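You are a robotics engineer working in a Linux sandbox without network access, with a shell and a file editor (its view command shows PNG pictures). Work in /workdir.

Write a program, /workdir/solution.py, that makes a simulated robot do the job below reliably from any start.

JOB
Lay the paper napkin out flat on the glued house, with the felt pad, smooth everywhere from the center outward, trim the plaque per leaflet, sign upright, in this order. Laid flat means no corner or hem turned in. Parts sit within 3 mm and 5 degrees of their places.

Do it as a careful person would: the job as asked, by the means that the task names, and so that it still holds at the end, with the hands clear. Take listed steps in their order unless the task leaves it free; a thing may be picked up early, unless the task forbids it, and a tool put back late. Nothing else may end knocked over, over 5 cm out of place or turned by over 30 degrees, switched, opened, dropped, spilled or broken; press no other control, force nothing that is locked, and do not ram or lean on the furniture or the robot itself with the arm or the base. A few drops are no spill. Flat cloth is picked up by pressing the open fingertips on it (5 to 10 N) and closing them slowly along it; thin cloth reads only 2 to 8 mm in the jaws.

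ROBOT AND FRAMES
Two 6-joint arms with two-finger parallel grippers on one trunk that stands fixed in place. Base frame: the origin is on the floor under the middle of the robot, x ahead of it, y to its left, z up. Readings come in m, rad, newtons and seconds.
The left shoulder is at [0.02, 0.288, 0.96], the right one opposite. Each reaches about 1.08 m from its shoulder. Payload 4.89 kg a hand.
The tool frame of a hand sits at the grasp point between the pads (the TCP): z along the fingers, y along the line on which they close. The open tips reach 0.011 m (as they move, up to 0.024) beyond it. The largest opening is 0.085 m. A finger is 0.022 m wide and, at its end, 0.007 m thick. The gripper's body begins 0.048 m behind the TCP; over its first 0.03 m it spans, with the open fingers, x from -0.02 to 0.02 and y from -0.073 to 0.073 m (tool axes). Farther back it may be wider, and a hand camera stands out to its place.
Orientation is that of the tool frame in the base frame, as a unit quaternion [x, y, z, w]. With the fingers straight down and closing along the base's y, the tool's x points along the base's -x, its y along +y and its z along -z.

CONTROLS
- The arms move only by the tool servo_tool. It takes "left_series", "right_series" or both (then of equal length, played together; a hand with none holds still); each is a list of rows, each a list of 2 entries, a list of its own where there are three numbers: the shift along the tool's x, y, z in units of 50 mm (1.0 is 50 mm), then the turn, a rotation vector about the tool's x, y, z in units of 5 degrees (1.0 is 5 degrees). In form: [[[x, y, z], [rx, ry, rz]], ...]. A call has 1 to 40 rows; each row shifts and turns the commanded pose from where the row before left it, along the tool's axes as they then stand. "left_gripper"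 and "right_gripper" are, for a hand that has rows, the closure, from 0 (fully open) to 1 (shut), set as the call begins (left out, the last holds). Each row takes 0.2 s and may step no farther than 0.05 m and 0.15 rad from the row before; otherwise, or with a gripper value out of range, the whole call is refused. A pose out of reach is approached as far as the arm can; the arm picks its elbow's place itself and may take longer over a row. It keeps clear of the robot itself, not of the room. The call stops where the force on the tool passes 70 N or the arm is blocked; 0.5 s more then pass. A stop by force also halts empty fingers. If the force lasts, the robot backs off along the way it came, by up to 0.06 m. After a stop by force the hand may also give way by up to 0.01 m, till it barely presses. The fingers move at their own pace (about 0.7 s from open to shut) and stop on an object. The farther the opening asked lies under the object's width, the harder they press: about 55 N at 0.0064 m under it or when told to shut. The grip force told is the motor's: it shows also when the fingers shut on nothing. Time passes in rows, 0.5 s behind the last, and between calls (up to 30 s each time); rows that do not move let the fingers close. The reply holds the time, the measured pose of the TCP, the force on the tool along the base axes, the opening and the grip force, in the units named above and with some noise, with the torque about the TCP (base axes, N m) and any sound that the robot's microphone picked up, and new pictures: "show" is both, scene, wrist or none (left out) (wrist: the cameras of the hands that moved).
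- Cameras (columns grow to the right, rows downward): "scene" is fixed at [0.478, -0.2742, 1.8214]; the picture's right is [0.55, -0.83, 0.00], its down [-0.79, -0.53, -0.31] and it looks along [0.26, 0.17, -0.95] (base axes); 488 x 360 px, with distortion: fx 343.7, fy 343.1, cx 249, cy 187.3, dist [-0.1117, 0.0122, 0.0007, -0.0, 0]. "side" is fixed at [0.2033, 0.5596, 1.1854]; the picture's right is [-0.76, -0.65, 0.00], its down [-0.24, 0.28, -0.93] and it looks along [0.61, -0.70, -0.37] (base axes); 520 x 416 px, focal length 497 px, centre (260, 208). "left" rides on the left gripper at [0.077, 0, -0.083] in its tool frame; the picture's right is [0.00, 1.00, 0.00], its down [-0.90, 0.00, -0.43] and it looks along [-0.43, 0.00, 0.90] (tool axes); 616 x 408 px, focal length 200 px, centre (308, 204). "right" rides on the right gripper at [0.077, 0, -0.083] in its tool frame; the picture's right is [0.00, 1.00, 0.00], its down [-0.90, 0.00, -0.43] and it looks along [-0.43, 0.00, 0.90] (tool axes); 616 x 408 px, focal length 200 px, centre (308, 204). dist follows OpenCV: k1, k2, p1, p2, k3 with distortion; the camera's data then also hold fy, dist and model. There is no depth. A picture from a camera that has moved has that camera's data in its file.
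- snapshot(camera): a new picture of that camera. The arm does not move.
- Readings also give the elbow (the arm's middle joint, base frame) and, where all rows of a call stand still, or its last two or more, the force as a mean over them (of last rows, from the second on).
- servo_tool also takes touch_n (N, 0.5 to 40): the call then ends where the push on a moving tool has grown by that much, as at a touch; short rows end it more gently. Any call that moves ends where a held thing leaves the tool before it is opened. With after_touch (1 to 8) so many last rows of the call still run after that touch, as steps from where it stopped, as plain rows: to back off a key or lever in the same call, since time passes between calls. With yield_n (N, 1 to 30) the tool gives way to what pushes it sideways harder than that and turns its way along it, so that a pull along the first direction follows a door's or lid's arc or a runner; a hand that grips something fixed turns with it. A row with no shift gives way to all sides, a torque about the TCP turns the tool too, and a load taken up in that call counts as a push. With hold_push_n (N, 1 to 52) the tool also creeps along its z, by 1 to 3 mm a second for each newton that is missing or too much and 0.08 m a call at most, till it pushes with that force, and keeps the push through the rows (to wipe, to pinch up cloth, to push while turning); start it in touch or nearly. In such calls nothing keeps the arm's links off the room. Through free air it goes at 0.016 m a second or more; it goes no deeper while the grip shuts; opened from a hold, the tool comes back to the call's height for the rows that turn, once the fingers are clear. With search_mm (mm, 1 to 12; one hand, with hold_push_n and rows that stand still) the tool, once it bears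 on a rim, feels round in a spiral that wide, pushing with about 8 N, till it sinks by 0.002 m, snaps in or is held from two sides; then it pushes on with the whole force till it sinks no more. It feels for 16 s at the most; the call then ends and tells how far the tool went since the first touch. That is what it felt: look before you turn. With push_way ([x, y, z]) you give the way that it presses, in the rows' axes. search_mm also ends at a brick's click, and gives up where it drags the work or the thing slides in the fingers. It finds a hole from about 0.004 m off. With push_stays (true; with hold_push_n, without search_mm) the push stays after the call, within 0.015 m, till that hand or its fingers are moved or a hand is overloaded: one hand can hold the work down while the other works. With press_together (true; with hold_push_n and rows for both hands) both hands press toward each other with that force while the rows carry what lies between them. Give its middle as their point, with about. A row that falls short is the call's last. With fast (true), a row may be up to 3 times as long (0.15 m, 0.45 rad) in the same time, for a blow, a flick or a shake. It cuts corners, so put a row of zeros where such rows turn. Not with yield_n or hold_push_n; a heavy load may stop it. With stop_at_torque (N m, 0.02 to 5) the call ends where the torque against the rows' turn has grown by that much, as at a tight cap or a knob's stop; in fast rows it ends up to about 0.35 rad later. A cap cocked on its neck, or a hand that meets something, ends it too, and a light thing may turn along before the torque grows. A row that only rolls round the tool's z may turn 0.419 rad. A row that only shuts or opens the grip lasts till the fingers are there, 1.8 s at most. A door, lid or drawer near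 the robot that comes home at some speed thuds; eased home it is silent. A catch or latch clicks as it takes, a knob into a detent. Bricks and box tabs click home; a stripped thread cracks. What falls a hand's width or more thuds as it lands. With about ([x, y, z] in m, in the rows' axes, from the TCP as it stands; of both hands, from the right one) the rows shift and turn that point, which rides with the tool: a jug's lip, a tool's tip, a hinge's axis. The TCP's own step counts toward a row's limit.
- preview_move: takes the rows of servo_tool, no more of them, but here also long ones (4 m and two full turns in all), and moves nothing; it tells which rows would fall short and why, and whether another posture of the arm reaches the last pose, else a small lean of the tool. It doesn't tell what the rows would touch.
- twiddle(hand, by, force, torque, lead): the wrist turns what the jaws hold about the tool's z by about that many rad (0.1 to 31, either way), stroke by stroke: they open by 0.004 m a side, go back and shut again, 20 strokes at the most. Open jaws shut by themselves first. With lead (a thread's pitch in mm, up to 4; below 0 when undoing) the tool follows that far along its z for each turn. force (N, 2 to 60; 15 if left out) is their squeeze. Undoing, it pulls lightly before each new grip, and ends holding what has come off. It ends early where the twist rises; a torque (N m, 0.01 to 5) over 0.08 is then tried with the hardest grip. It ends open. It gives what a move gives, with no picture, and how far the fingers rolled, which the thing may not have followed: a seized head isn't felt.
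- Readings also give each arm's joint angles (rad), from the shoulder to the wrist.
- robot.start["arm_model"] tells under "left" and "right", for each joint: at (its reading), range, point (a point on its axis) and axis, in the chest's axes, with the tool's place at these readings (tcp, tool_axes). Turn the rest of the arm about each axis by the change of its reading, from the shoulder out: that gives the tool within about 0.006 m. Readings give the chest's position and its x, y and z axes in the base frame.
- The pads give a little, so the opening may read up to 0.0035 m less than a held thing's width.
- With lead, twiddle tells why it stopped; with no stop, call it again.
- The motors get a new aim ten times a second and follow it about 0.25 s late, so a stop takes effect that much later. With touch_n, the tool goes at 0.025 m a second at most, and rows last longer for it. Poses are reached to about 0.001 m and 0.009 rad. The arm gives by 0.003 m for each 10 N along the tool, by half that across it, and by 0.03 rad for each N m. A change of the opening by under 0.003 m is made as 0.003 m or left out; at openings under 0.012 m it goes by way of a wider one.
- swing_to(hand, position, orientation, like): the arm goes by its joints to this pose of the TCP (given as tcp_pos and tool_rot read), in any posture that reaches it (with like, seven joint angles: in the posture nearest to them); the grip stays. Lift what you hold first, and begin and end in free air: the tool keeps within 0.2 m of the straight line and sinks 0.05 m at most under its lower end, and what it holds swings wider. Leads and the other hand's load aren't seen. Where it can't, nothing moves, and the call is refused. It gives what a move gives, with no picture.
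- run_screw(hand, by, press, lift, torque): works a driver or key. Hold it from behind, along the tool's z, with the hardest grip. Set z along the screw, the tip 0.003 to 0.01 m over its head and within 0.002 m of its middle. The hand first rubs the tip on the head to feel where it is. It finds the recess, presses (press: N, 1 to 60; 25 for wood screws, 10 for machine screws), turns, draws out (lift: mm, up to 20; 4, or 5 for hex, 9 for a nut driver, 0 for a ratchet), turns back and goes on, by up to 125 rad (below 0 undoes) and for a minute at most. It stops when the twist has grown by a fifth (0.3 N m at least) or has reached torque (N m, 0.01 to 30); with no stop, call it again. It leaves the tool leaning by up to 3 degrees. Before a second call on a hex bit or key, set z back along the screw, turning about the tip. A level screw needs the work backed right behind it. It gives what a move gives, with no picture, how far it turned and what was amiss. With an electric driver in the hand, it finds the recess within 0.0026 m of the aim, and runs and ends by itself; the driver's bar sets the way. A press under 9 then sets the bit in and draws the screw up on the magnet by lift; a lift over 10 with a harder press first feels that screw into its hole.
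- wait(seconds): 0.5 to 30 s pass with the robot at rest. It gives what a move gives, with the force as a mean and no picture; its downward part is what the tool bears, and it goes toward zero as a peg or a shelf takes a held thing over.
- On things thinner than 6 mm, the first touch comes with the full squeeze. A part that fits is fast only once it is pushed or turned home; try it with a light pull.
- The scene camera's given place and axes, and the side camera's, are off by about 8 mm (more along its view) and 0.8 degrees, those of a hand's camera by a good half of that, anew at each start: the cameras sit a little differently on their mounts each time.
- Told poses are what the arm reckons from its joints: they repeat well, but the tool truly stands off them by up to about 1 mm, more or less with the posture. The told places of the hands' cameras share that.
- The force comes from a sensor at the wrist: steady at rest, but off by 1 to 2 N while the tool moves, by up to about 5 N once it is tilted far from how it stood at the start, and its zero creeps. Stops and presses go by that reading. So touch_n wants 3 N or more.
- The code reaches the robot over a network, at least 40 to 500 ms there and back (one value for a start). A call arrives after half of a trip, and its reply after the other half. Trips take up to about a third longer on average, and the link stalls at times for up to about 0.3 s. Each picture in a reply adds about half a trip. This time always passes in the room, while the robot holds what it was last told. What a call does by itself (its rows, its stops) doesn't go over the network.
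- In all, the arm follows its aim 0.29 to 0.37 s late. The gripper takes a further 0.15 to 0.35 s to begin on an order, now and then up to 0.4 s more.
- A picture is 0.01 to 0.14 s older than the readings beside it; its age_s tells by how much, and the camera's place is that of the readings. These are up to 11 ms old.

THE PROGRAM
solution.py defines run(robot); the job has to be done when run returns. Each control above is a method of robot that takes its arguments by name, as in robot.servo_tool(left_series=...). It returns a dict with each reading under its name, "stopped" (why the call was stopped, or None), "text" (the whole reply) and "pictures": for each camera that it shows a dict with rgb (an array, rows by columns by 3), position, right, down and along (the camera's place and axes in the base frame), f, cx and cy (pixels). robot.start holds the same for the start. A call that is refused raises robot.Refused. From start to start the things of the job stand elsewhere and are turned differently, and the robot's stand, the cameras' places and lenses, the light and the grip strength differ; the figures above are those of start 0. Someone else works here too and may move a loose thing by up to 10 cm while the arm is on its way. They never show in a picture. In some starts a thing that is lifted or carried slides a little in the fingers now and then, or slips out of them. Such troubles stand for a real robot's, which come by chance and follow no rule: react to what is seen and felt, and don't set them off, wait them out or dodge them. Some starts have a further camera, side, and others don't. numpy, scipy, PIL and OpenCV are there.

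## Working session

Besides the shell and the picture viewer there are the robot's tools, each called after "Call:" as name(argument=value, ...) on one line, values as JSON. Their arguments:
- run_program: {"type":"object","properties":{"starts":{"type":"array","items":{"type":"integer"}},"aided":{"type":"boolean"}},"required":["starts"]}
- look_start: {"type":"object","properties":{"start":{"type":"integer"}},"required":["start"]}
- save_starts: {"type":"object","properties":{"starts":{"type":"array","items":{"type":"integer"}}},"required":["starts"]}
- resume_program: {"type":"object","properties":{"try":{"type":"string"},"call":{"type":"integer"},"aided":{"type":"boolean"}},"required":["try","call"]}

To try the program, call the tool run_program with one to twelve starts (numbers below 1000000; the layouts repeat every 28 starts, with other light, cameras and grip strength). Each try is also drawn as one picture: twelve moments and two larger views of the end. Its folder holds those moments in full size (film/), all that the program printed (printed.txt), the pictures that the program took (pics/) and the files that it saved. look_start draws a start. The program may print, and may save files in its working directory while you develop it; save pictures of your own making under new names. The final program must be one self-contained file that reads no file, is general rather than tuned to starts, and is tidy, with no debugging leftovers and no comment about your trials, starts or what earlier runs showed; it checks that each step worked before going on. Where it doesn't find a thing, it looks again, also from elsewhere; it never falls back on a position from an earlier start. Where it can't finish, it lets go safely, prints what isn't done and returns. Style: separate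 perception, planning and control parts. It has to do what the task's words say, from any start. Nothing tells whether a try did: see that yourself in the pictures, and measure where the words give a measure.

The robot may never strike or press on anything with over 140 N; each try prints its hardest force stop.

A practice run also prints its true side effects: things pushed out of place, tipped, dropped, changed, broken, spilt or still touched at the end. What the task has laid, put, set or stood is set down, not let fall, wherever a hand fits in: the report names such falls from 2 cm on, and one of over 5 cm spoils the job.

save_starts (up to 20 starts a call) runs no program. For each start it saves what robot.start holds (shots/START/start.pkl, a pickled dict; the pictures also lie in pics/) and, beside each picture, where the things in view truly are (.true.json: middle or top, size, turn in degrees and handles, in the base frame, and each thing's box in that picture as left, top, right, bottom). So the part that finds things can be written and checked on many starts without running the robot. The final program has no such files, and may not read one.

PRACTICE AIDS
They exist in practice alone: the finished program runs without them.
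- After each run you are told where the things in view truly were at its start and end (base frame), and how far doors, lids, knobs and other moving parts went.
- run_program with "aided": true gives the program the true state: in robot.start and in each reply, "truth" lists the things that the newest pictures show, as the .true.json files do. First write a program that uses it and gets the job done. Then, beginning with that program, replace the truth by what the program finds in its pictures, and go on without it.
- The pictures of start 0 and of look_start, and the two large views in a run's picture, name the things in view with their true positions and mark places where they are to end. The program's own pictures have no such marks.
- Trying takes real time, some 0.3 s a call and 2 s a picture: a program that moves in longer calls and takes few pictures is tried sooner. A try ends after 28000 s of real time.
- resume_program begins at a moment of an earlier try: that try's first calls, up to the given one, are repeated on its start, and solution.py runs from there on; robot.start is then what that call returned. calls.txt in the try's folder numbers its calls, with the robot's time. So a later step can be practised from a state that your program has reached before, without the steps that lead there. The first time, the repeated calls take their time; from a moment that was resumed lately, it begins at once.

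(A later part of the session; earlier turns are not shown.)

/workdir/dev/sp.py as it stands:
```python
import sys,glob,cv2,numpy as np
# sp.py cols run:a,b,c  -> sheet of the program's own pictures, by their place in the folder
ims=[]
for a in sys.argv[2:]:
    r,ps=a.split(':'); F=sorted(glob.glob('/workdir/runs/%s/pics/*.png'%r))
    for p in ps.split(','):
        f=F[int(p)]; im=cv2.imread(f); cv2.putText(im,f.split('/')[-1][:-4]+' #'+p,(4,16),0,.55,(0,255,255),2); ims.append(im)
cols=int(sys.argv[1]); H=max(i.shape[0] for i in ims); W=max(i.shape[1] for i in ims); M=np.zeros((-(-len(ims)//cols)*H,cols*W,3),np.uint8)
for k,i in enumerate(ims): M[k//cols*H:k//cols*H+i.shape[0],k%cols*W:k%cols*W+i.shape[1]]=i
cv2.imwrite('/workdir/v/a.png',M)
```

Call:
run_program(starts=[240,241,242,243,244,245,246,247,248,249,250,251])

```text
start 240: the program ran to its end; ended at 1212 s after 621 calls; force stops 0; side effects: none; picture: runs/102_start240/film.png
truly, at the start (base frame, m): paper napkin middle [0.732, 0.222, 0.741], its own corners [[0.664, 0.276, 0.74], [0.664, 0.168, 0.74], [0.772, 0.168, 0.74], [0.773, 0.276, 0.741]], 100% lying open; glued house top [0.78, 0.024, 0.778], turned -90.0 degrees; felt pad middle [0.78, 0.349, 0.759], turned 2.0 degrees; plaque middle [0.792, 0.024, 0.759], turned -90.0 degrees; roof slat middle [0.626, -0.185, 0.756], turned 91.0 degrees; roof slat middle [0.639, -0.345, 0.756], turned -80.0 degrees; chimney middle [0.706, -0.467, 0.755], turned 84.0 degrees; flat tree middle [0.841, -0.239, 0.753], turned -54.0 degrees; flat tree middle [0.84, -0.392, 0.753], turned -154.0 degrees; star middle [0.718, -0.298, 0.75], turned 171.0 degrees; snowflake disc middle [0.647, 0.344, 0.75], turned 54.0 degrees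; noel sign middle [0.69, -0.205, 0.75], turned -65.0 degrees; gold tree middle [0.677, 0.407, 0.772], turned 180.0 degrees; tiny house middle [0.677, 0.475, 0.773], turned -84.0 degrees; favor base middle [0.675, 0.58, 0.753], turned -90.0 degrees; white tray middle [0.84, 0.525, 0.751], turned -90.0 degrees
truly, at the end (base frame, m): paper napkin middle [0.776, 0.023, 0.78], its own corners [[0.709, 0.078, 0.778], [0.712, -0.026, 0.792], [0.813, -0.027, 0.783], [0.815, 0.068, 0.786]], 100% lying open; glued house top [0.78, 0.022, 0.778], turned -90.0 degrees; felt pad middle [0.779, 0.348, 0.759], turned 2.0 degrees; plaque middle [0.792, 0.022, 0.759], turned -90.0 degrees; roof slat middle [0.854, -0.013, 0.774], turned -138.0 degrees; roof slat middle [0.855, 0.057, 0.774], turned -42.0 degrees; chimney middle [0.884, -0.025, 0.773], turned -91.0 degrees; flat tree middle [0.741, -0.079, 0.771], turned -90.0 degrees; flat tree middle [0.741, 0.125, 0.771], turned -90.0 degrees; star middle [0.892, 0.115, 0.768], turned -162.0 degrees; snowflake disc middle [0.889, -0.082, 0.768], turned 29.0 degrees; noel sign middle [0.672, 0.023, 0.768], turned -91.0 degrees; tiny house middle [0.677, 0.475, 0.773], turned -84.0 degrees; gold tree middle [0.677, 0.407, 0.772], turned 180.0 degrees; favor base middle [0.675, 0.58, 0.753], turned -90.0 degrees
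the snowflake disc slipped from the right hand; trying again
The napkin is laid and smoothed, and the plaque is trimmed.

start 241: the program ran to its end; ended at 671 s after 381 calls; force stops 1, the hardest at 70 N; side effects: none; picture: runs/102_start241/film.png
truly, at the start (base frame, m): paper napkin middle [0.732, 0.172, 0.741], its own corners [[0.664, 0.226, 0.74], [0.664, 0.118, 0.74], [0.772, 0.118, 0.74], [0.773, 0.226, 0.741]], 100% lying open; glued house top [0.756, -0.033, 0.778], turned -86.0 degrees; felt pad middle [0.832, 0.247, 0.759], turned 36.0 degrees; plaque middle [0.768, -0.032, 0.759], turned -86.0 degrees; roof slat middle [0.713, -0.252, 0.756], turned -112.0 degrees; roof slat middle [0.732, -0.51, 0.756], turned 154.0 degrees; chimney middle [0.661, -0.409, 0.755], turned -56.0 degrees; flat tree middle [0.819, -0.255, 0.753], turned -63.0 degrees; flat tree middle [0.751, -0.405, 0.753], turned 14.0 degrees; star middle [0.901, -0.395, 0.75], turned 70.0 degrees; snowflake disc middle [0.756, 0.26, 0.75], turned -127.0 degrees; noel sign middle [0.91, -0.255, 0.75], turned -100.0 degrees; gold tree middle [0.677, 0.357, 0.772], turned 180.0 degrees; tiny house middle [0.677, 0.425, 0.773], turned -84.0 degrees
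truly, at the end (base frame, m): paper napkin middle [0.753, -0.032, 0.779], its own corners [[0.682, 0.018, 0.783], [0.691, -0.089, 0.778], [0.795, -0.079, 0.784], [0.786, 0.014, 0.786]], 98% lying open; glued house top [0.757, -0.033, 0.778], turned -86.0 degrees; felt pad middle [0.832, 0.246, 0.759], turned 36.0 degrees; plaque middle [0.769, -0.033, 0.759], turned -86.0 degrees; roof slat middle [0.713, -0.252, 0.756], turned -112.0 degrees; roof slat middle [0.732, -0.51, 0.756], turned 154.0 degrees; chimney middle [0.677, 0.176, 0.755], turned -45.0 degrees; flat tree middle [0.819, -0.255, 0.753], turned -63.0 degrees; flat tree middle [0.751, -0.405, 0.753], turned 14.0 degrees; star middle [0.901, -0.395, 0.75], turned 70.0 degrees; snowflake disc middle [0.756, 0.26, 0.75], turned -127.0 degrees; noel sign middle [0.91, -0.255, 0.75], turned -100.0 degrees; tiny house middle [0.677, 0.425, 0.773], turned -84.0 degrees; favor base middle [0.675, 0.53, 0.753], turned -90.0 degrees; gold tree middle [0.677, 0.357, 0.772], turned 180.0 degrees
Stopped: the right arm was stopped: stopped in row 6 (right hand): the force on the tool passed its limit at 70 N (the readings are from after the stop); the commanded pose is now the measured one. Not done: fitting the chimney, fitting the roof slat, fitting the roof slat, fitting the tree, fitting the tree, fitting the snowflake disc, fitting the star, fitting the sign.

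start 242: the program ran to its end; ended at 1120 s after 606 calls; force stops 0; side effects: none; picture: runs/102_start242/film.png
truly, at the start (base frame, m): paper napkin middle [0.732, 0.222, 0.741], its own corners [[0.664, 0.276, 0.74], [0.664, 0.168, 0.74], [0.772, 0.168, 0.74], [0.772, 0.276, 0.741]], 100% lying open; glued house top [0.774, 0.002, 0.778], turned -92.0 degrees; felt pad middle [0.903, 0.237, 0.759], turned 82.0 degrees; plaque middle [0.786, 0.002, 0.759], turned -92.0 degrees; roof slat middle [0.828, -0.396, 0.756], turned -76.0 degrees; roof slat middle [0.674, -0.379, 0.756], turned 87.0 degrees; chimney middle [0.648, -0.222, 0.755], turned 22.0 degrees; flat tree middle [0.839, -0.196, 0.753], turned -179.0 degrees; flat tree middle [0.739, -0.33, 0.753], turned 175.0 degrees; star middle [0.733, -0.427, 0.75], turned -38.0 degrees; snowflake disc middle [0.794, 0.311, 0.75], turned -27.0 degrees; noel sign middle [0.703, -0.218, 0.75], turned -88.0 degrees; gold tree middle [0.677, 0.407, 0.772], turned -180.0 degrees
truly, at the end (base frame, m): paper napkin middle [0.772, 0.003, 0.779], its own corners [[0.706, 0.059, 0.782], [0.705, -0.048, 0.784], [0.809, -0.047, 0.778], [0.812, 0.047, 0.783]], 100% lying open; glued house top [0.775, 0.003, 0.778], turned -92.0 degrees; felt pad middle [0.904, 0.236, 0.759], turned 82.0 degrees; plaque middle [0.787, 0.002, 0.759], turned -92.0 degrees; roof slat middle [0.852, 0.034, 0.774], turned -44.0 degrees; roof slat middle [0.848, -0.035, 0.774], turned -140.0 degrees; chimney middle [0.878, -0.049, 0.773], turned -92.0 degrees; flat tree middle [0.74, 0.107, 0.771], turned -92.0 degrees; flat tree middle [0.732, -0.097, 0.771], turned -92.0 degrees; star middle [0.89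, 0.091, 0.768], turned -164.0 degrees; snowflake disc middle [0.882, -0.105, 0.768], turned 87.0 degrees; noel sign middle [0.668, 0.007, 0.768], turned -93.0 degrees; tiny house middle [0.677, 0.475, 0.773], turned -84.0 degrees; gold tree middle [0.677, 0.407, 0.772], turned -180.0 degrees; favor base middle [0.675, 0.58, 0.753], turned -90.0 degrees
The napkin is laid and smoothed, and the plaque is trimmed.

start 243: the program ran to its end; ended at 694 s after 352 calls; force stops 0; side effects: none; picture: runs/102_start243/film.png
truly, at the start (base frame, m): paper napkin middle [0.732, 0.222, 0.741], its own corners [[0.664, 0.276, 0.74], [0.664, 0.168, 0.74], [0.772, 0.168, 0.74], [0.773, 0.276, 0.741]], 100% lying open; glued house top [0.808, 0.004, 0.778], turned -89.0 degrees; felt pad middle [0.906, 0.236, 0.759], turned -81.0 degrees; plaque middle [0.82, 0.004, 0.759], turned -89.0 degrees; roof slat middle [0.643, -0.216, 0.756], turned -93.0 degrees; roof slat middle [0.67, -0.361, 0.756], turned -64.0 degrees; chimney middle [0.756, -0.289, 0.755], turned -68.0 degrees; flat tree middle [0.911, -0.372, 0.753], turned -95.0 degrees; flat tree middle [0.685, -0.477, 0.753], turned 105.0 degrees; star middle [0.715, -0.208, 0.75], turned 10.0 degrees; snowflake disc middle [0.711, 0.331, 0.75], turned -77.0 degrees; noel sign middle [0.866, -0.243, 0.75], turned -44.0 degrees; gold tree middle [0.677, 0.407, 0.772], turned 180.0 degrees; tiny house middle [0.677, 0.475, 0.773], turned -84.0 degrees
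truly, at the end (base frame, m): paper napkin middle [0.923, 0.196, 0.748], its own corners [[0.952, 0.217, 0.755], [0.872, 0.251, 0.743], [0.887, 0.177, 0.747], [0.959, 0.164, 0.759]], 54% lying open; glued house top [0.811, 0.029, 0.778], turned -89.0 degrees; felt pad middle [0.908, 0.239, 0.76], turned -79.0 degrees; plaque middle [0.823, 0.029, 0.759], turned -89.0 degrees; roof slat middle [0.643, -0.216, 0.756], turned -93.0 degrees; roof slat middle [0.67, -0.361, 0.756], turned -64.0 degrees; chimney middle [0.756, -0.289, 0.755], turned -68.0 degrees; flat tree middle [0.911, -0.372, 0.753], turned -95.0 degrees; flat tree middle [0.685, -0.477, 0.753], turned 105.0 degrees; star middle [0.715, -0.208, 0.75], turned 10.0 degrees; snowflake disc middle [0.711, 0.331, 0.75], turned -77.0 degrees; noel sign middle [0.866, -0.243, 0.75], turned -44.0 degrees; tiny house middle [0.677, 0.475, 0.773], turned -84.0 degrees; gold tree middle [0.677, 0.407, 0.772], turned 180.0 degrees; favor base middle [0.675, 0.58, 0.753], turned -90.0 degrees
Stopped: the napkin has come off the house. Not done: smoothing it, fitting the chimney, fitting the roof slat, fitting the roof slat, fitting the tree, fitting the tree, fitting the snowflake disc, fitting the star, fitting the sign.

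start 244: the program ran to its end; ended at 1254 s after 590 calls; force stops 0; side effects: none; picture: runs/102_start244/film.png
truly, at the start (base frame, m): paper napkin middle [0.732, 0.222, 0.741], its own corners [[0.664, 0.276, 0.74], [0.664, 0.168, 0.74], [0.772, 0.168, 0.74], [0.773, 0.276, 0.741]], 100% lying open; glued house top [0.805, 0.014, 0.778], turned -90.0 degrees; felt pad middle [0.9, 0.327, 0.759], turned 151.0 degrees; plaque middle [0.817, 0.014, 0.759], turned -90.0 degrees; roof slat middle [0.652, -0.228, 0.756], turned -97.0 degrees; roof slat middle [0.796, -0.47, 0.756], turned 31.0 degrees; chimney middle [0.78, -0.217, 0.755], turned 123.0 degrees; flat tree middle [0.873, -0.224, 0.753], turned 30.0 degrees; flat tree middle [0.855, -0.356, 0.753], turned -121.0 degrees; star middle [0.732, -0.365, 0.75], turned -21.0 degrees; snowflake disc middle [0.683, 0.348, 0.75], turned -62.0 degrees; noel sign middle [0.703, -0.24, 0.75], turned -80.0 degrees; gold tree middle [0.677, 0.407, 0.772], turned 180.0 degrees; tiny house middle [0.677, 0.475, 0.773], turned -84.0 degrees; favor base middle [0.675, 0.58, 0.753], turned -90.0 degrees
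truly, at the end (base frame, m): paper napkin middle [0.801, 0.012, 0.78], its own corners [[0.739, 0.065, 0.794], [0.733, -0.039, 0.78], [0.837, -0.036, 0.779], [0.836, 0.056, 0.787]], 99% lying open; glued house top [0.805, 0.012, 0.778], turned -90.0 degrees; felt pad middle [0.901, 0.326, 0.759], turned 153.0 degrees; plaque middle [0.817, 0.012, 0.759], turned -90.0 degrees; roof slat middle [0.88, -0.022, 0.774], turned -138.0 degrees; roof slat middle [0.879, 0.048, 0.774], turned -42.0 degrees; chimney middle [0.91, -0.034, 0.773], turned -90.0 degrees; flat tree middle [0.765, 0.114, 0.771], turned -90.0 degrees; flat tree middle [0.766, -0.09, 0.771], turned -90.0 degrees; star middle [0.914, 0.106, 0.768], turned -162.0 degrees; snowflake disc middle [0.915, -0.091, 0.768], turned -91.0 degrees; noel sign middle [0.696, 0.011, 0.768], turned -90.0 degrees; tiny house middle [0.677, 0.475, 0.773], turned -84.0 degrees; gold tree middle [0.677, 0.407, 0.772], turned 180.0 degrees; favor base middle [0.675, 0.58, 0.753], turned -90.0 degrees
The napkin is laid and smoothed, and the plaque is trimmed.

start 245: the program ran to its end; ended at 1312 s after 644 calls; force stops 0; side effects: none; picture: runs/102_start245/film.png
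truly, at the start (base frame, m): paper napkin middle [0.732, 0.222, 0.741], its own corners [[0.664, 0.276, 0.74], [0.664, 0.168, 0.74], [0.772, 0.168, 0.74], [0.772, 0.276, 0.741]], 100% lying open; glued house top [0.811, 0.01, 0.778], turned 85.0 degrees; felt pad middle [0.741, 0.332, 0.759], turned 95.0 degrees; plaque middle [0.799, 0.012, 0.759], turned 85.0 degrees; roof slat middle [0.652, -0.225, 0.756], turned -89.0 degrees; roof slat middle [0.614, -0.235, 0.756], turned 88.0 degrees; chimney middle [0.73, -0.384, 0.755], turned 113.0 degrees; flat tree middle [0.772, -0.214, 0.753], turned -3.0 degrees; flat tree middle [0.923, -0.337, 0.753], turned 146.0 degrees; star middle [0.866, -0.242, 0.75], turned 176.0 degrees; snowflake disc middle [0.673, 0.323, 0.75], turned 97.0 degrees; noel sign middle [0.703, -0.217, 0.75], turned -85.0 degrees; gold tree middle [0.677, 0.407, 0.772], turned -180.0 degrees; tiny house middle [0.677, 0.475, 0.773], turned -84.0 degrees; white tray middle [0.84, 0.525, 0.751], turned -90.0 degrees; favor base middle [0.675, 0.58, 0.753], turned -90.0 degrees
truly, at the end (base frame, m): paper napkin middle [0.813, 0.01, 0.779], its own corners [[0.874, -0.049, 0.787], [0.884, 0.057, 0.781], [0.779, 0.059, 0.785], [0.771, -0.032, 0.783]], 99% lying open; glued house top [0.811, 0.01, 0.778], turned 85.0 degrees; felt pad middle [0.742, 0.333, 0.759], turned 96.0 degrees; plaque middle [0.799, 0.011, 0.759], turned 85.0 degrees; roof slat middle [0.739, 0.051, 0.774], turned 37.0 degrees; roof slat middle [0.733, -0.017, 0.774], turned 134.0 degrees; chimney middle [0.711, 0.066, 0.773], turned 85.0 degrees; flat tree middle [0.858, 0.109, 0.771], turned 85.0 degrees; flat tree middle [0.84, -0.095, 0.771], turned 85.0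 degrees; star middle [0.692, -0.077, 0.768], turned 157.0 degrees; snowflake disc middle [0.71, 0.124, 0.768], turned 86.0 degrees; noel sign middle [0.918, 0.001, 0.768], turned 85.0 degrees; tiny house middle [0.677, 0.475, 0.773], turned -84.0 degrees; gold tree middle [0.677, 0.407, 0.772], turned -180.0 degrees; favor base middle [0.675, 0.58, 0.753], turned -90.0 degrees
The napkin is laid and smoothed, and the plaque is trimmed.

start 246: the program ran to its end; ended at 1193 s after 642 calls; force stops 0; side effects: none; picture: runs/102_start246/film.png
truly, at the start (base frame, m): paper napkin middle [0.732, 0.222, 0.741], its own corners [[0.664, 0.276, 0.74], [0.664, 0.168, 0.74], [0.772, 0.168, 0.74], [0.773, 0.276, 0.741]], 100% lying open; glued house top [0.768, 0.007, 0.778], turned -90.0 degrees; felt pad middle [0.633, 0.206, 0.759], turned 104.0 degrees; plaque middle [0.78, 0.007, 0.759], turned -90.0 degrees; roof slat middle [0.829, -0.394, 0.756], turned 14.0 degrees; roof slat middle [0.801, -0.245, 0.756], turned -89.0 degrees; chimney middle [0.892, -0.322, 0.755], turned 110.0 degrees; flat tree middle [0.904, -0.197, 0.753], turned 147.0 degrees; flat tree middle [0.666, -0.453, 0.753], turned -109.0 degrees; star middle [0.813, -0.469, 0.75], turned -57.0 degrees; snowflake disc middle [0.698, 0.324, 0.75], turned -5.0 degrees; noel sign middle [0.708, -0.195, 0.75], turned 175.0 degrees; gold tree middle [0.677, 0.407, 0.772], turned 180.0 degrees
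truly, at the end (base frame, m): paper napkin middle [0.763, 0.007, 0.779], its own corners [[0.694, 0.059, 0.778], [0.699, -0.048, 0.778], [0.803, -0.042, 0.78], [0.798, 0.048, 0.78]], 98% lying open; glued house top [0.767, 0.008, 0.778], turned -90.0 degrees; felt pad middle [0.629, 0.207, 0.759], turned 104.0 degrees; plaque middle [0.779, 0.008, 0.759], turned -90.0 degrees; roof slat middle [0.841, 0.043, 0.774], turned -42.0 degrees; roof slat middle [0.842, -0.027, 0.774], turned -138.0 degrees; chimney middle [0.872, -0.039, 0.773], turned -91.0 degrees; flat tree middle [0.728, 0.109, 0.771], turned -90.0 degrees; flat tree middle [0.728, -0.095, 0.771], turned -90.0 degrees; star middle [0.878, 0.101, 0.768], turned -162.0 degrees; snowflake disc middle [0.877, -0.096, 0.768], turned 150.0 degrees; noel sign middle [0.659, 0.008, 0.768], turned -90.0 degrees; tiny house middle [0.677, 0.475, 0.773], turned -84.0 degrees; gold tree middle [0.677, 0.407, 0.772], turned 180.0 degrees; favor base middle [0.675, 0.58, 0.753], turned -90.0 degrees
The napkin is laid and smoothed, and the plaque is trimmed.

start 247: the program ran to its end; ended at 1229 s after 601 calls; force stops 0; side effects: none; picture: runs/102_start247/film.png
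truly, at the start (base frame, m): paper napkin middle [0.732, 0.222, 0.741], its own corners [[0.664, 0.276, 0.74], [0.664, 0.168, 0.74], [0.772, 0.168, 0.74], [0.773, 0.276, 0.741]], 100% lying open; glued house top [0.788, -0.004, 0.778], turned -85.0 degrees; felt pad middle [0.89, 0.228, 0.759], turned -131.0 degrees; plaque middle [0.8, -0.003, 0.759], turned -85.0 degrees; roof slat middle [0.642, -0.23, 0.756], turned -97.0 degrees; roof slat middle [0.793, -0.442, 0.756], turned -64.0 degrees; chimney middle [0.906, -0.272, 0.755], turned -162.0 degrees; flat tree middle [0.77, -0.236, 0.753], turned -174.0 degrees; flat tree middle [0.656, -0.351, 0.753], turned -1.0 degrees; star middle [0.775, -0.326, 0.75], turned 69.0 degrees; snowflake disc middle [0.717, 0.313, 0.75], turned 142.0 degrees; noel sign middle [0.703, -0.24, 0.75], turned -85.0 degrees; gold tree middle [0.677, 0.407, 0.772], turned 180.0 degrees; tiny house middle [0.677, 0.475, 0.773], turned -84.0 degrees; white tray middle [0.84, 0.525, 0.751], turned -90.0 degrees; favor base middle [0.675, 0.58, 0.753], turned -90.0 degrees
truly, at the end (base frame, m): paper napkin middle [0.784, 0.0, 0.779], its own corners [[0.715, 0.052, 0.78], [0.719, -0.056, 0.778], [0.824, -0.05, 0.779], [0.822, 0.049, 0.784]], 100% lying open; glued house top [0.788, -0.004, 0.778], turned -86.0 degrees; felt pad middle [0.889, 0.228, 0.759], turned -131.0 degrees; plaque middle [0.8, -0.003, 0.759], turned -86.0 degrees; roof slat middle [0.865, -0.032, 0.774], turned -134.0 degrees; roof slat middle [0.86, 0.037, 0.774], turned -38.0 degrees; chimney middle [0.896, -0.043, 0.773], turned -86.0 degrees; flat tree middle [0.757, -0.108, 0.771], turned -86.0 degrees; flat tree middle [0.742, 0.095, 0.771],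 turned -86.0 degrees; star middle [0.889, 0.1, 0.768], turned 59.0 degrees; snowflake disc middle [0.905, -0.099, 0.768], turned -86.0 degrees; noel sign middle [0.68, -0.012, 0.768], turned -86.0 degrees; tiny house middle [0.677, 0.475, 0.773], turned -84.0 degrees; gold tree middle [0.677, 0.407, 0.772], turned 180.0 degrees; favor base middle [0.675, 0.58, 0.753], turned -90.0 degrees; iron heat dial middle [0.42, -0.865, 0.994], turned to 0.0 degrees (shut 0.0, open 270.0)
truly, parts that move: iron heat dial turns from 0 (shut) to 270 (open) degrees: 0 at the start, 0 to 0 on the way, 0 at the end
The napkin is laid and smoothed, and the plaque is trimmed.

start 248: the program ran to its end; ended at 1052 s after 599 calls; force stops 0; side effects: none; picture: runs/102_start248/film.png
truly, at the start (base frame, m): paper napkin middle [0.732, 0.172, 0.741], its own corners [[0.664, 0.226, 0.74], [0.664, 0.118, 0.74], [0.772, 0.118, 0.74], [0.773, 0.226, 0.741]], 100% lying open; glued house top [0.773, -0.037, 0.778], turned -85.0 degrees; felt pad middle [0.862, 0.278, 0.759], turned 92.0 degrees; plaque middle [0.785, -0.036, 0.759], turned -85.0 degrees; roof slat middle [0.657, -0.26, 0.756], turned -90.0 degrees; roof slat middle [0.711, -0.385, 0.756], turned -160.0 degrees; chimney middle [0.654, -0.476, 0.755], turned 3.0 degrees; flat tree middle [0.74, -0.275, 0.753], turned 106.0 degrees; flat tree middle [0.907, -0.279, 0.753], turned -114.0 degrees; star middle [0.9, -0.371, 0.75], turned 54.0 degrees; snowflake disc middle [0.729, 0.298, 0.75], turned 67.0 degrees; noel sign middle [0.774, -0.489, 0.75], turned -103.0 degrees; gold tree middle [0.677, 0.357, 0.772], turned 180.0 degrees; tiny house middle [0.677, 0.425, 0.773], turned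 -84.0 degrees
truly, at the end (base frame, m): paper napkin middle [0.768, -0.038, 0.779], its own corners [[0.696, 0.009, 0.784], [0.706, -0.093, 0.784], [0.81, -0.085, 0.779], [0.802, 0.012, 0.78]], 100% lying open; glued house top [0.772, -0.038, 0.778], turned -85.0 degrees; felt pad middle [0.88, 0.209, 0.759], turned 96.0 degrees; plaque middle [0.784, -0.037, 0.759], turned -85.0 degrees; roof slat middle [0.844, 0.003, 0.774], turned -36.0 degrees; roof slat middle [0.85, -0.066, 0.774], turned -133.0 degrees; chimney middle [0.881, -0.076, 0.773], turned -85.0 degrees; flat tree middle [0.724, 0.06, 0.771], turned -85.0 degrees; flat tree middle [0.742, -0.143, 0.771], turned -85.0 degrees; star middle [0.875, 0.066, 0.768], turned -85.0 degrees; snowflake disc middle [0.891, -0.133, 0.768], turned 95.0 degrees; noel sign middle [0.664, -0.047, 0.768], turned -85.0 degrees; tiny house middle [0.677, 0.425, 0.773], turned -84.0 degrees; favor base middle [0.675, 0.53, 0.753], turned -90.0 degrees; gold tree middle [0.677, 0.357, 0.772], turned 180.0 degrees
The napkin is laid and smoothed, and the plaque is trimmed.

start 249: the program ran to its end; ended at 723 s after 348 calls; force stops 0; side effects: ply is still touched; picture: runs/102_start249/film.png
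truly, at the start (base frame, m): paper napkin middle [0.732, 0.172, 0.741], its own corners [[0.664, 0.226, 0.74], [0.664, 0.118, 0.74], [0.772, 0.118, 0.74], [0.772, 0.226, 0.741]], 100% lying open; glued house top [0.841, -0.041, 0.778], turned -90.0 degrees; felt pad middle [0.719, 0.279, 0.759], turned -121.0 degrees; plaque middle [0.853, -0.041, 0.759], turned -90.0 degrees; roof slat middle [0.657, -0.175, 0.756], turned -81.0 degrees; roof slat middle [0.958, -0.277, 0.756], turned -161.0 degrees; chimney middle [0.843, -0.482, 0.755], turned 150.0 degrees; flat tree middle [0.756, -0.234, 0.753], turned 101.0 degrees; flat tree middle [0.872, -0.358, 0.753], turned -62.0 degrees; star middle [0.685, -0.432, 0.75], turned 2.0 degrees; snowflake disc middle [0.65, 0.294, 0.75], turned 11.0 degrees; noel sign middle [0.739, -0.323, 0.75], turned -6.0 degrees; gold tree middle [0.677, 0.357, 0.772], turned -180.0 degrees; tiny house middle [0.677, 0.425, 0.773], turned -84.0 degrees
truly, at the end (base frame, m): paper napkin middle [0.506, 0.461, 1.066], its own corners [[0.473, 0.491, 1.09], [0.486, 0.44, 1.036], [0.541, 0.457, 1.042], [0.493, 0.447, 1.092]], 21% lying open; glued house top [0.817, -0.01, 0.778], turned -90.0 degrees; felt pad middle [0.72, 0.269, 0.759], turned -121.0 degrees; plaque middle [0.829, -0.01, 0.759], turned -90.0 degrees; roof slat middle [0.657, -0.175, 0.756], turned -81.0 degrees; roof slat middle [0.958, -0.277, 0.756], turned -161.0 degrees; chimney middle [0.843, -0.482, 0.755], turned 150.0 degrees; flat tree middle [0.756, -0.234, 0.753], turned 101.0 degrees; flat tree middle [0.872, -0.358, 0.753], turned -62.0 degrees; star middle [0.685, -0.432, 0.75], turned 2.0 degrees; snowflake disc middle [0.65, 0.294, 0.75],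 turned 11.0 degrees; noel sign middle [0.739, -0.323, 0.75], turned -6.0 degrees; tiny house middle [0.677, 0.425, 0.773], turned -84.0 degrees; favor base middle [0.675, 0.53, 0.753], turned -90.0 degrees; gold tree middle [0.677, 0.357, 0.772], turned -180.0 degrees
Stopped: the napkin has come off the house. Not done: smoothing it, fitting the chimney, fitting the roof slat, fitting the roof slat, fitting the tree, fitting the tree, fitting the snowflake disc, fitting the star, fitting the sign.

start 250: the program ran to its end; ended at 1439 s after 726 calls; force stops 0; side effects: none; picture: runs/102_start250/film.png
truly, at the start (base frame, m): paper napkin middle [0.732, 0.222, 0.741], its own corners [[0.664, 0.276, 0.74], [0.664, 0.168, 0.74], [0.772, 0.168, 0.74], [0.773, 0.276, 0.741]], 100% lying open; glued house top [0.812, -0.007, 0.778], turned -88.0 degrees; felt pad middle [0.932, 0.184, 0.759], turned 16.0 degrees; plaque middle [0.824, -0.006, 0.759], turned -88.0 degrees; roof slat middle [0.639, -0.058, 0.756], turned -104.0 degrees; roof slat middle [0.699, -0.204, 0.756], turned 174.0 degrees; chimney middle [0.801, -0.39, 0.755], turned -137.0 degrees; flat tree middle [0.929, -0.204, 0.753], turned -95.0 degrees; flat tree middle [0.731, -0.475, 0.753], turned 88.0 degrees; star middle [0.827, -0.243, 0.75], turned -151.0 degrees; snowflake disc middle [0.679, 0.343, 0.75], turned -68.0 degrees; noel sign middle [0.718, -0.279, 0.75], turned -4.0 degrees; gold tree middle [0.677, 0.407, 0.772], turned 180.0 degrees; tiny house middle [0.677, 0.475, 0.773], turned -84.0 degrees
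truly, at the end (base frame, m): paper napkin middle [0.803, -0.008, 0.779], its own corners [[0.732, 0.042, 0.782], [0.74, -0.066, 0.779], [0.843, -0.055, 0.784], [0.839, 0.04, 0.784]], 100% lying open; glued house top [0.806, -0.011, 0.778], turned -88.0 degrees; felt pad middle [0.933, 0.183, 0.759], turned 15.0 degrees; plaque middle [0.818, -0.01, 0.759], turned -88.0 degrees; roof slat middle [0.879, 0.026, 0.774], turned -41.0 degrees; roof slat middle [0.882, -0.043, 0.774], turned -136.0 degrees; chimney middle [0.912, -0.055, 0.773], turned -87.0 degrees; flat tree middle [0.77, -0.114, 0.771], turned -88.0 degrees; flat tree middle [0.764, 0.09, 0.771], turned -88.0 degrees; star middle [0.911, 0.089, 0.768], turned 54.0 degrees; snowflake disc middle [0.919, -0.112, 0.768], turned -90.0 degrees; noel sign middle [0.698, -0.014, 0.768], turned -89.0 degrees; tiny house middle [0.677, 0.475, 0.773], turned -84.0 degrees; gold tree middle [0.677, 0.407, 0.772], turned 180.0 degrees; favor base middle [0.675, 0.58, 0.753], turned -90.0 degrees
the chimney slipped from the right hand; trying again
the roof slat slipped from the right hand; trying again
The napkin is laid and smoothed, and the plaque is trimmed.

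start 251: the program ran to its end; ended at 1085 s after 608 calls; force stops 0; side effects: none; picture: runs/102_start251/film.png
truly, at the start (base frame, m): paper napkin middle [0.732, 0.222, 0.741], its own corners [[0.664, 0.276, 0.74], [0.664, 0.168, 0.74], [0.772, 0.168, 0.74], [0.773, 0.276, 0.741]], 100% lying open; glued house top [0.786, -0.003, 0.778], turned -95.0 degrees; felt pad middle [0.889, 0.345, 0.759], turned 57.0 degrees; plaque middle [0.798, -0.004, 0.759], turned -95.0 degrees; roof slat middle [0.683, -0.464, 0.756], turned -161.0 degrees; roof slat middle [0.752, -0.368, 0.756], turned 0.0 degrees; chimney middle [0.882, -0.224, 0.755], turned 161.0 degrees; flat tree middle [0.781, -0.229, 0.753], turned -2.0 degrees; flat tree middle [0.826, -0.438, 0.753], turned -176.0 degrees; star middle [0.63, -0.236, 0.75], turned -8.0 degrees; snowflake disc middle [0.785, 0.365, 0.75], turned -49.0 degrees; noel sign middle [0.714, -0.255, 0.75], turned -102.0 degrees; gold tree middle [0.677, 0.407, 0.772], turned 180.0 degrees; tiny house middle [0.677, 0.475, 0.773], turned -84.0 degrees
truly, at the end (base frame, m): paper napkin middle [0.783, -0.004, 0.779], its own corners [[0.718, 0.054, 0.778], [0.715, -0.054, 0.783], [0.818, -0.052, 0.785], [0.821, 0.036, 0.783]], 100% lying open; glued house top [0.787, -0.003, 0.778], turned -95.0 degrees; felt pad middle [0.89, 0.344, 0.759], turned 57.0 degrees; plaque middle [0.798, -0.004, 0.759], turned -95.0 degrees; roof slat middle [0.858, -0.044, 0.774], turned -143.0 degrees; roof slat middle [0.864, 0.025, 0.774], turned -47.0 degrees; chimney middle [0.887, -0.059, 0.773], turned -96.0 degrees; flat tree middle [0.757, 0.102, 0.771], turned -95.0 degrees; flat tree middle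 [0.738, -0.101, 0.771], turned -95.0 degrees; star middle [0.906, 0.084, 0.768], turned -23.0 degrees; snowflake disc middle [0.887, -0.117, 0.768], turned -36.0 degrees; noel sign middle [0.679, 0.006, 0.768], turned -96.0 degrees; tiny house middle [0.677, 0.475, 0.773], turned -84.0 degrees; gold tree middle [0.677, 0.407, 0.772], turned 180.0 degrees; favor base middle [0.675, 0.58, 0.753], turned -90.0 degrees
The napkin is laid and smoothed, and the plaque is trimmed.
```

```bash
cd /workdir; for s in 241 243 249; do echo $s $(ls runs/102_start$s/pics/*.png | sed 's/.*\///;s/.png//' | tail -n +21 | tr '\n' ' '); ls runs/102_start$s/film | tail -5 | tr '\n' ' '; echo; done; tail -22 runs/102_start241/calls.txt | awk '{printf "%s:%s%s ",$1,$2,($4=="snapshot"?"S":"")}'
```

```text
241 044_left 047_left 049_left 070_right 090_left 093_left 095_left 098_left 115_left 118_left 283_left 291_right 293_right 295_right 299_right 303_right 306_right 369_right 379_left 381_left 384_left 387_left 389_left 395_left 398_right 401_right 404_right 407_right 410_right 421_right
07_263s.png 08_328s.png 09_452s.png 10_561s.png 11_671s.png 
243 050_right 055_left 057_left 061_left 079_right 098_left 100_left 103_left 106_left 111_left 113_left 288_left 297_right 299_right 301_right 304_right 308_right 311_right 370_right 380_left 382_left 385_left 388_left 390_left 396_left 398_left
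07_293s.png 08_364s.png 09_450s.png 10_623s.png 11_694s.png 
249 050_right 060_right 064_left 067_left 070_left 090_right 109_left 111_left 113_left 117_left 122_left 125_left 267_left 276_right 278_right 280_right 283_right 288_right 291_right 365_right 373_left 375_left 378_left 383_left 385_left 391_left 393_left
07_279s.png 08_348s.png 09_481s.png 10_595s.png 11_723s.png 
360:633.4 361:633.5S 362:635.2 363:639.5 364:639.6S 365:640.9 366:643.4 367:644.5 368:645.6 369:646.7 370:648.9 371:650.5 372:652.3 373:656.0 374:657.3 375:657.4S 376:659.6 377:661.4 378:663.5 379:665.0 380:669.6 381:670.7 
```

```bash
cd /workdir; python3 dev/sp.py 3 $(python3 - <<'E'
import glob
out=[]
for r,cs in (('102_start243',(297,311,370)),('102_start249',(276,291,365)),('102_start241',(407,410,421))):
    F=sorted(glob.glob('/workdir/runs/%s/pics/*.png'%r)); out.append(r+':'+','.join(str([k for k,f in enumerate(F) if '/%03d_'%c in f][0]) for c in cs))
print(*out)
E
); python3 -c "
import cv2; im=cv2.imread('/workdir/v/a.png'); cv2.imwrite('/workdir/v/a.png',cv2.resize(im,None,fx=.85,fy=.85,interpolation=cv2.INTER_AREA))"
```

```text
(no output)
```

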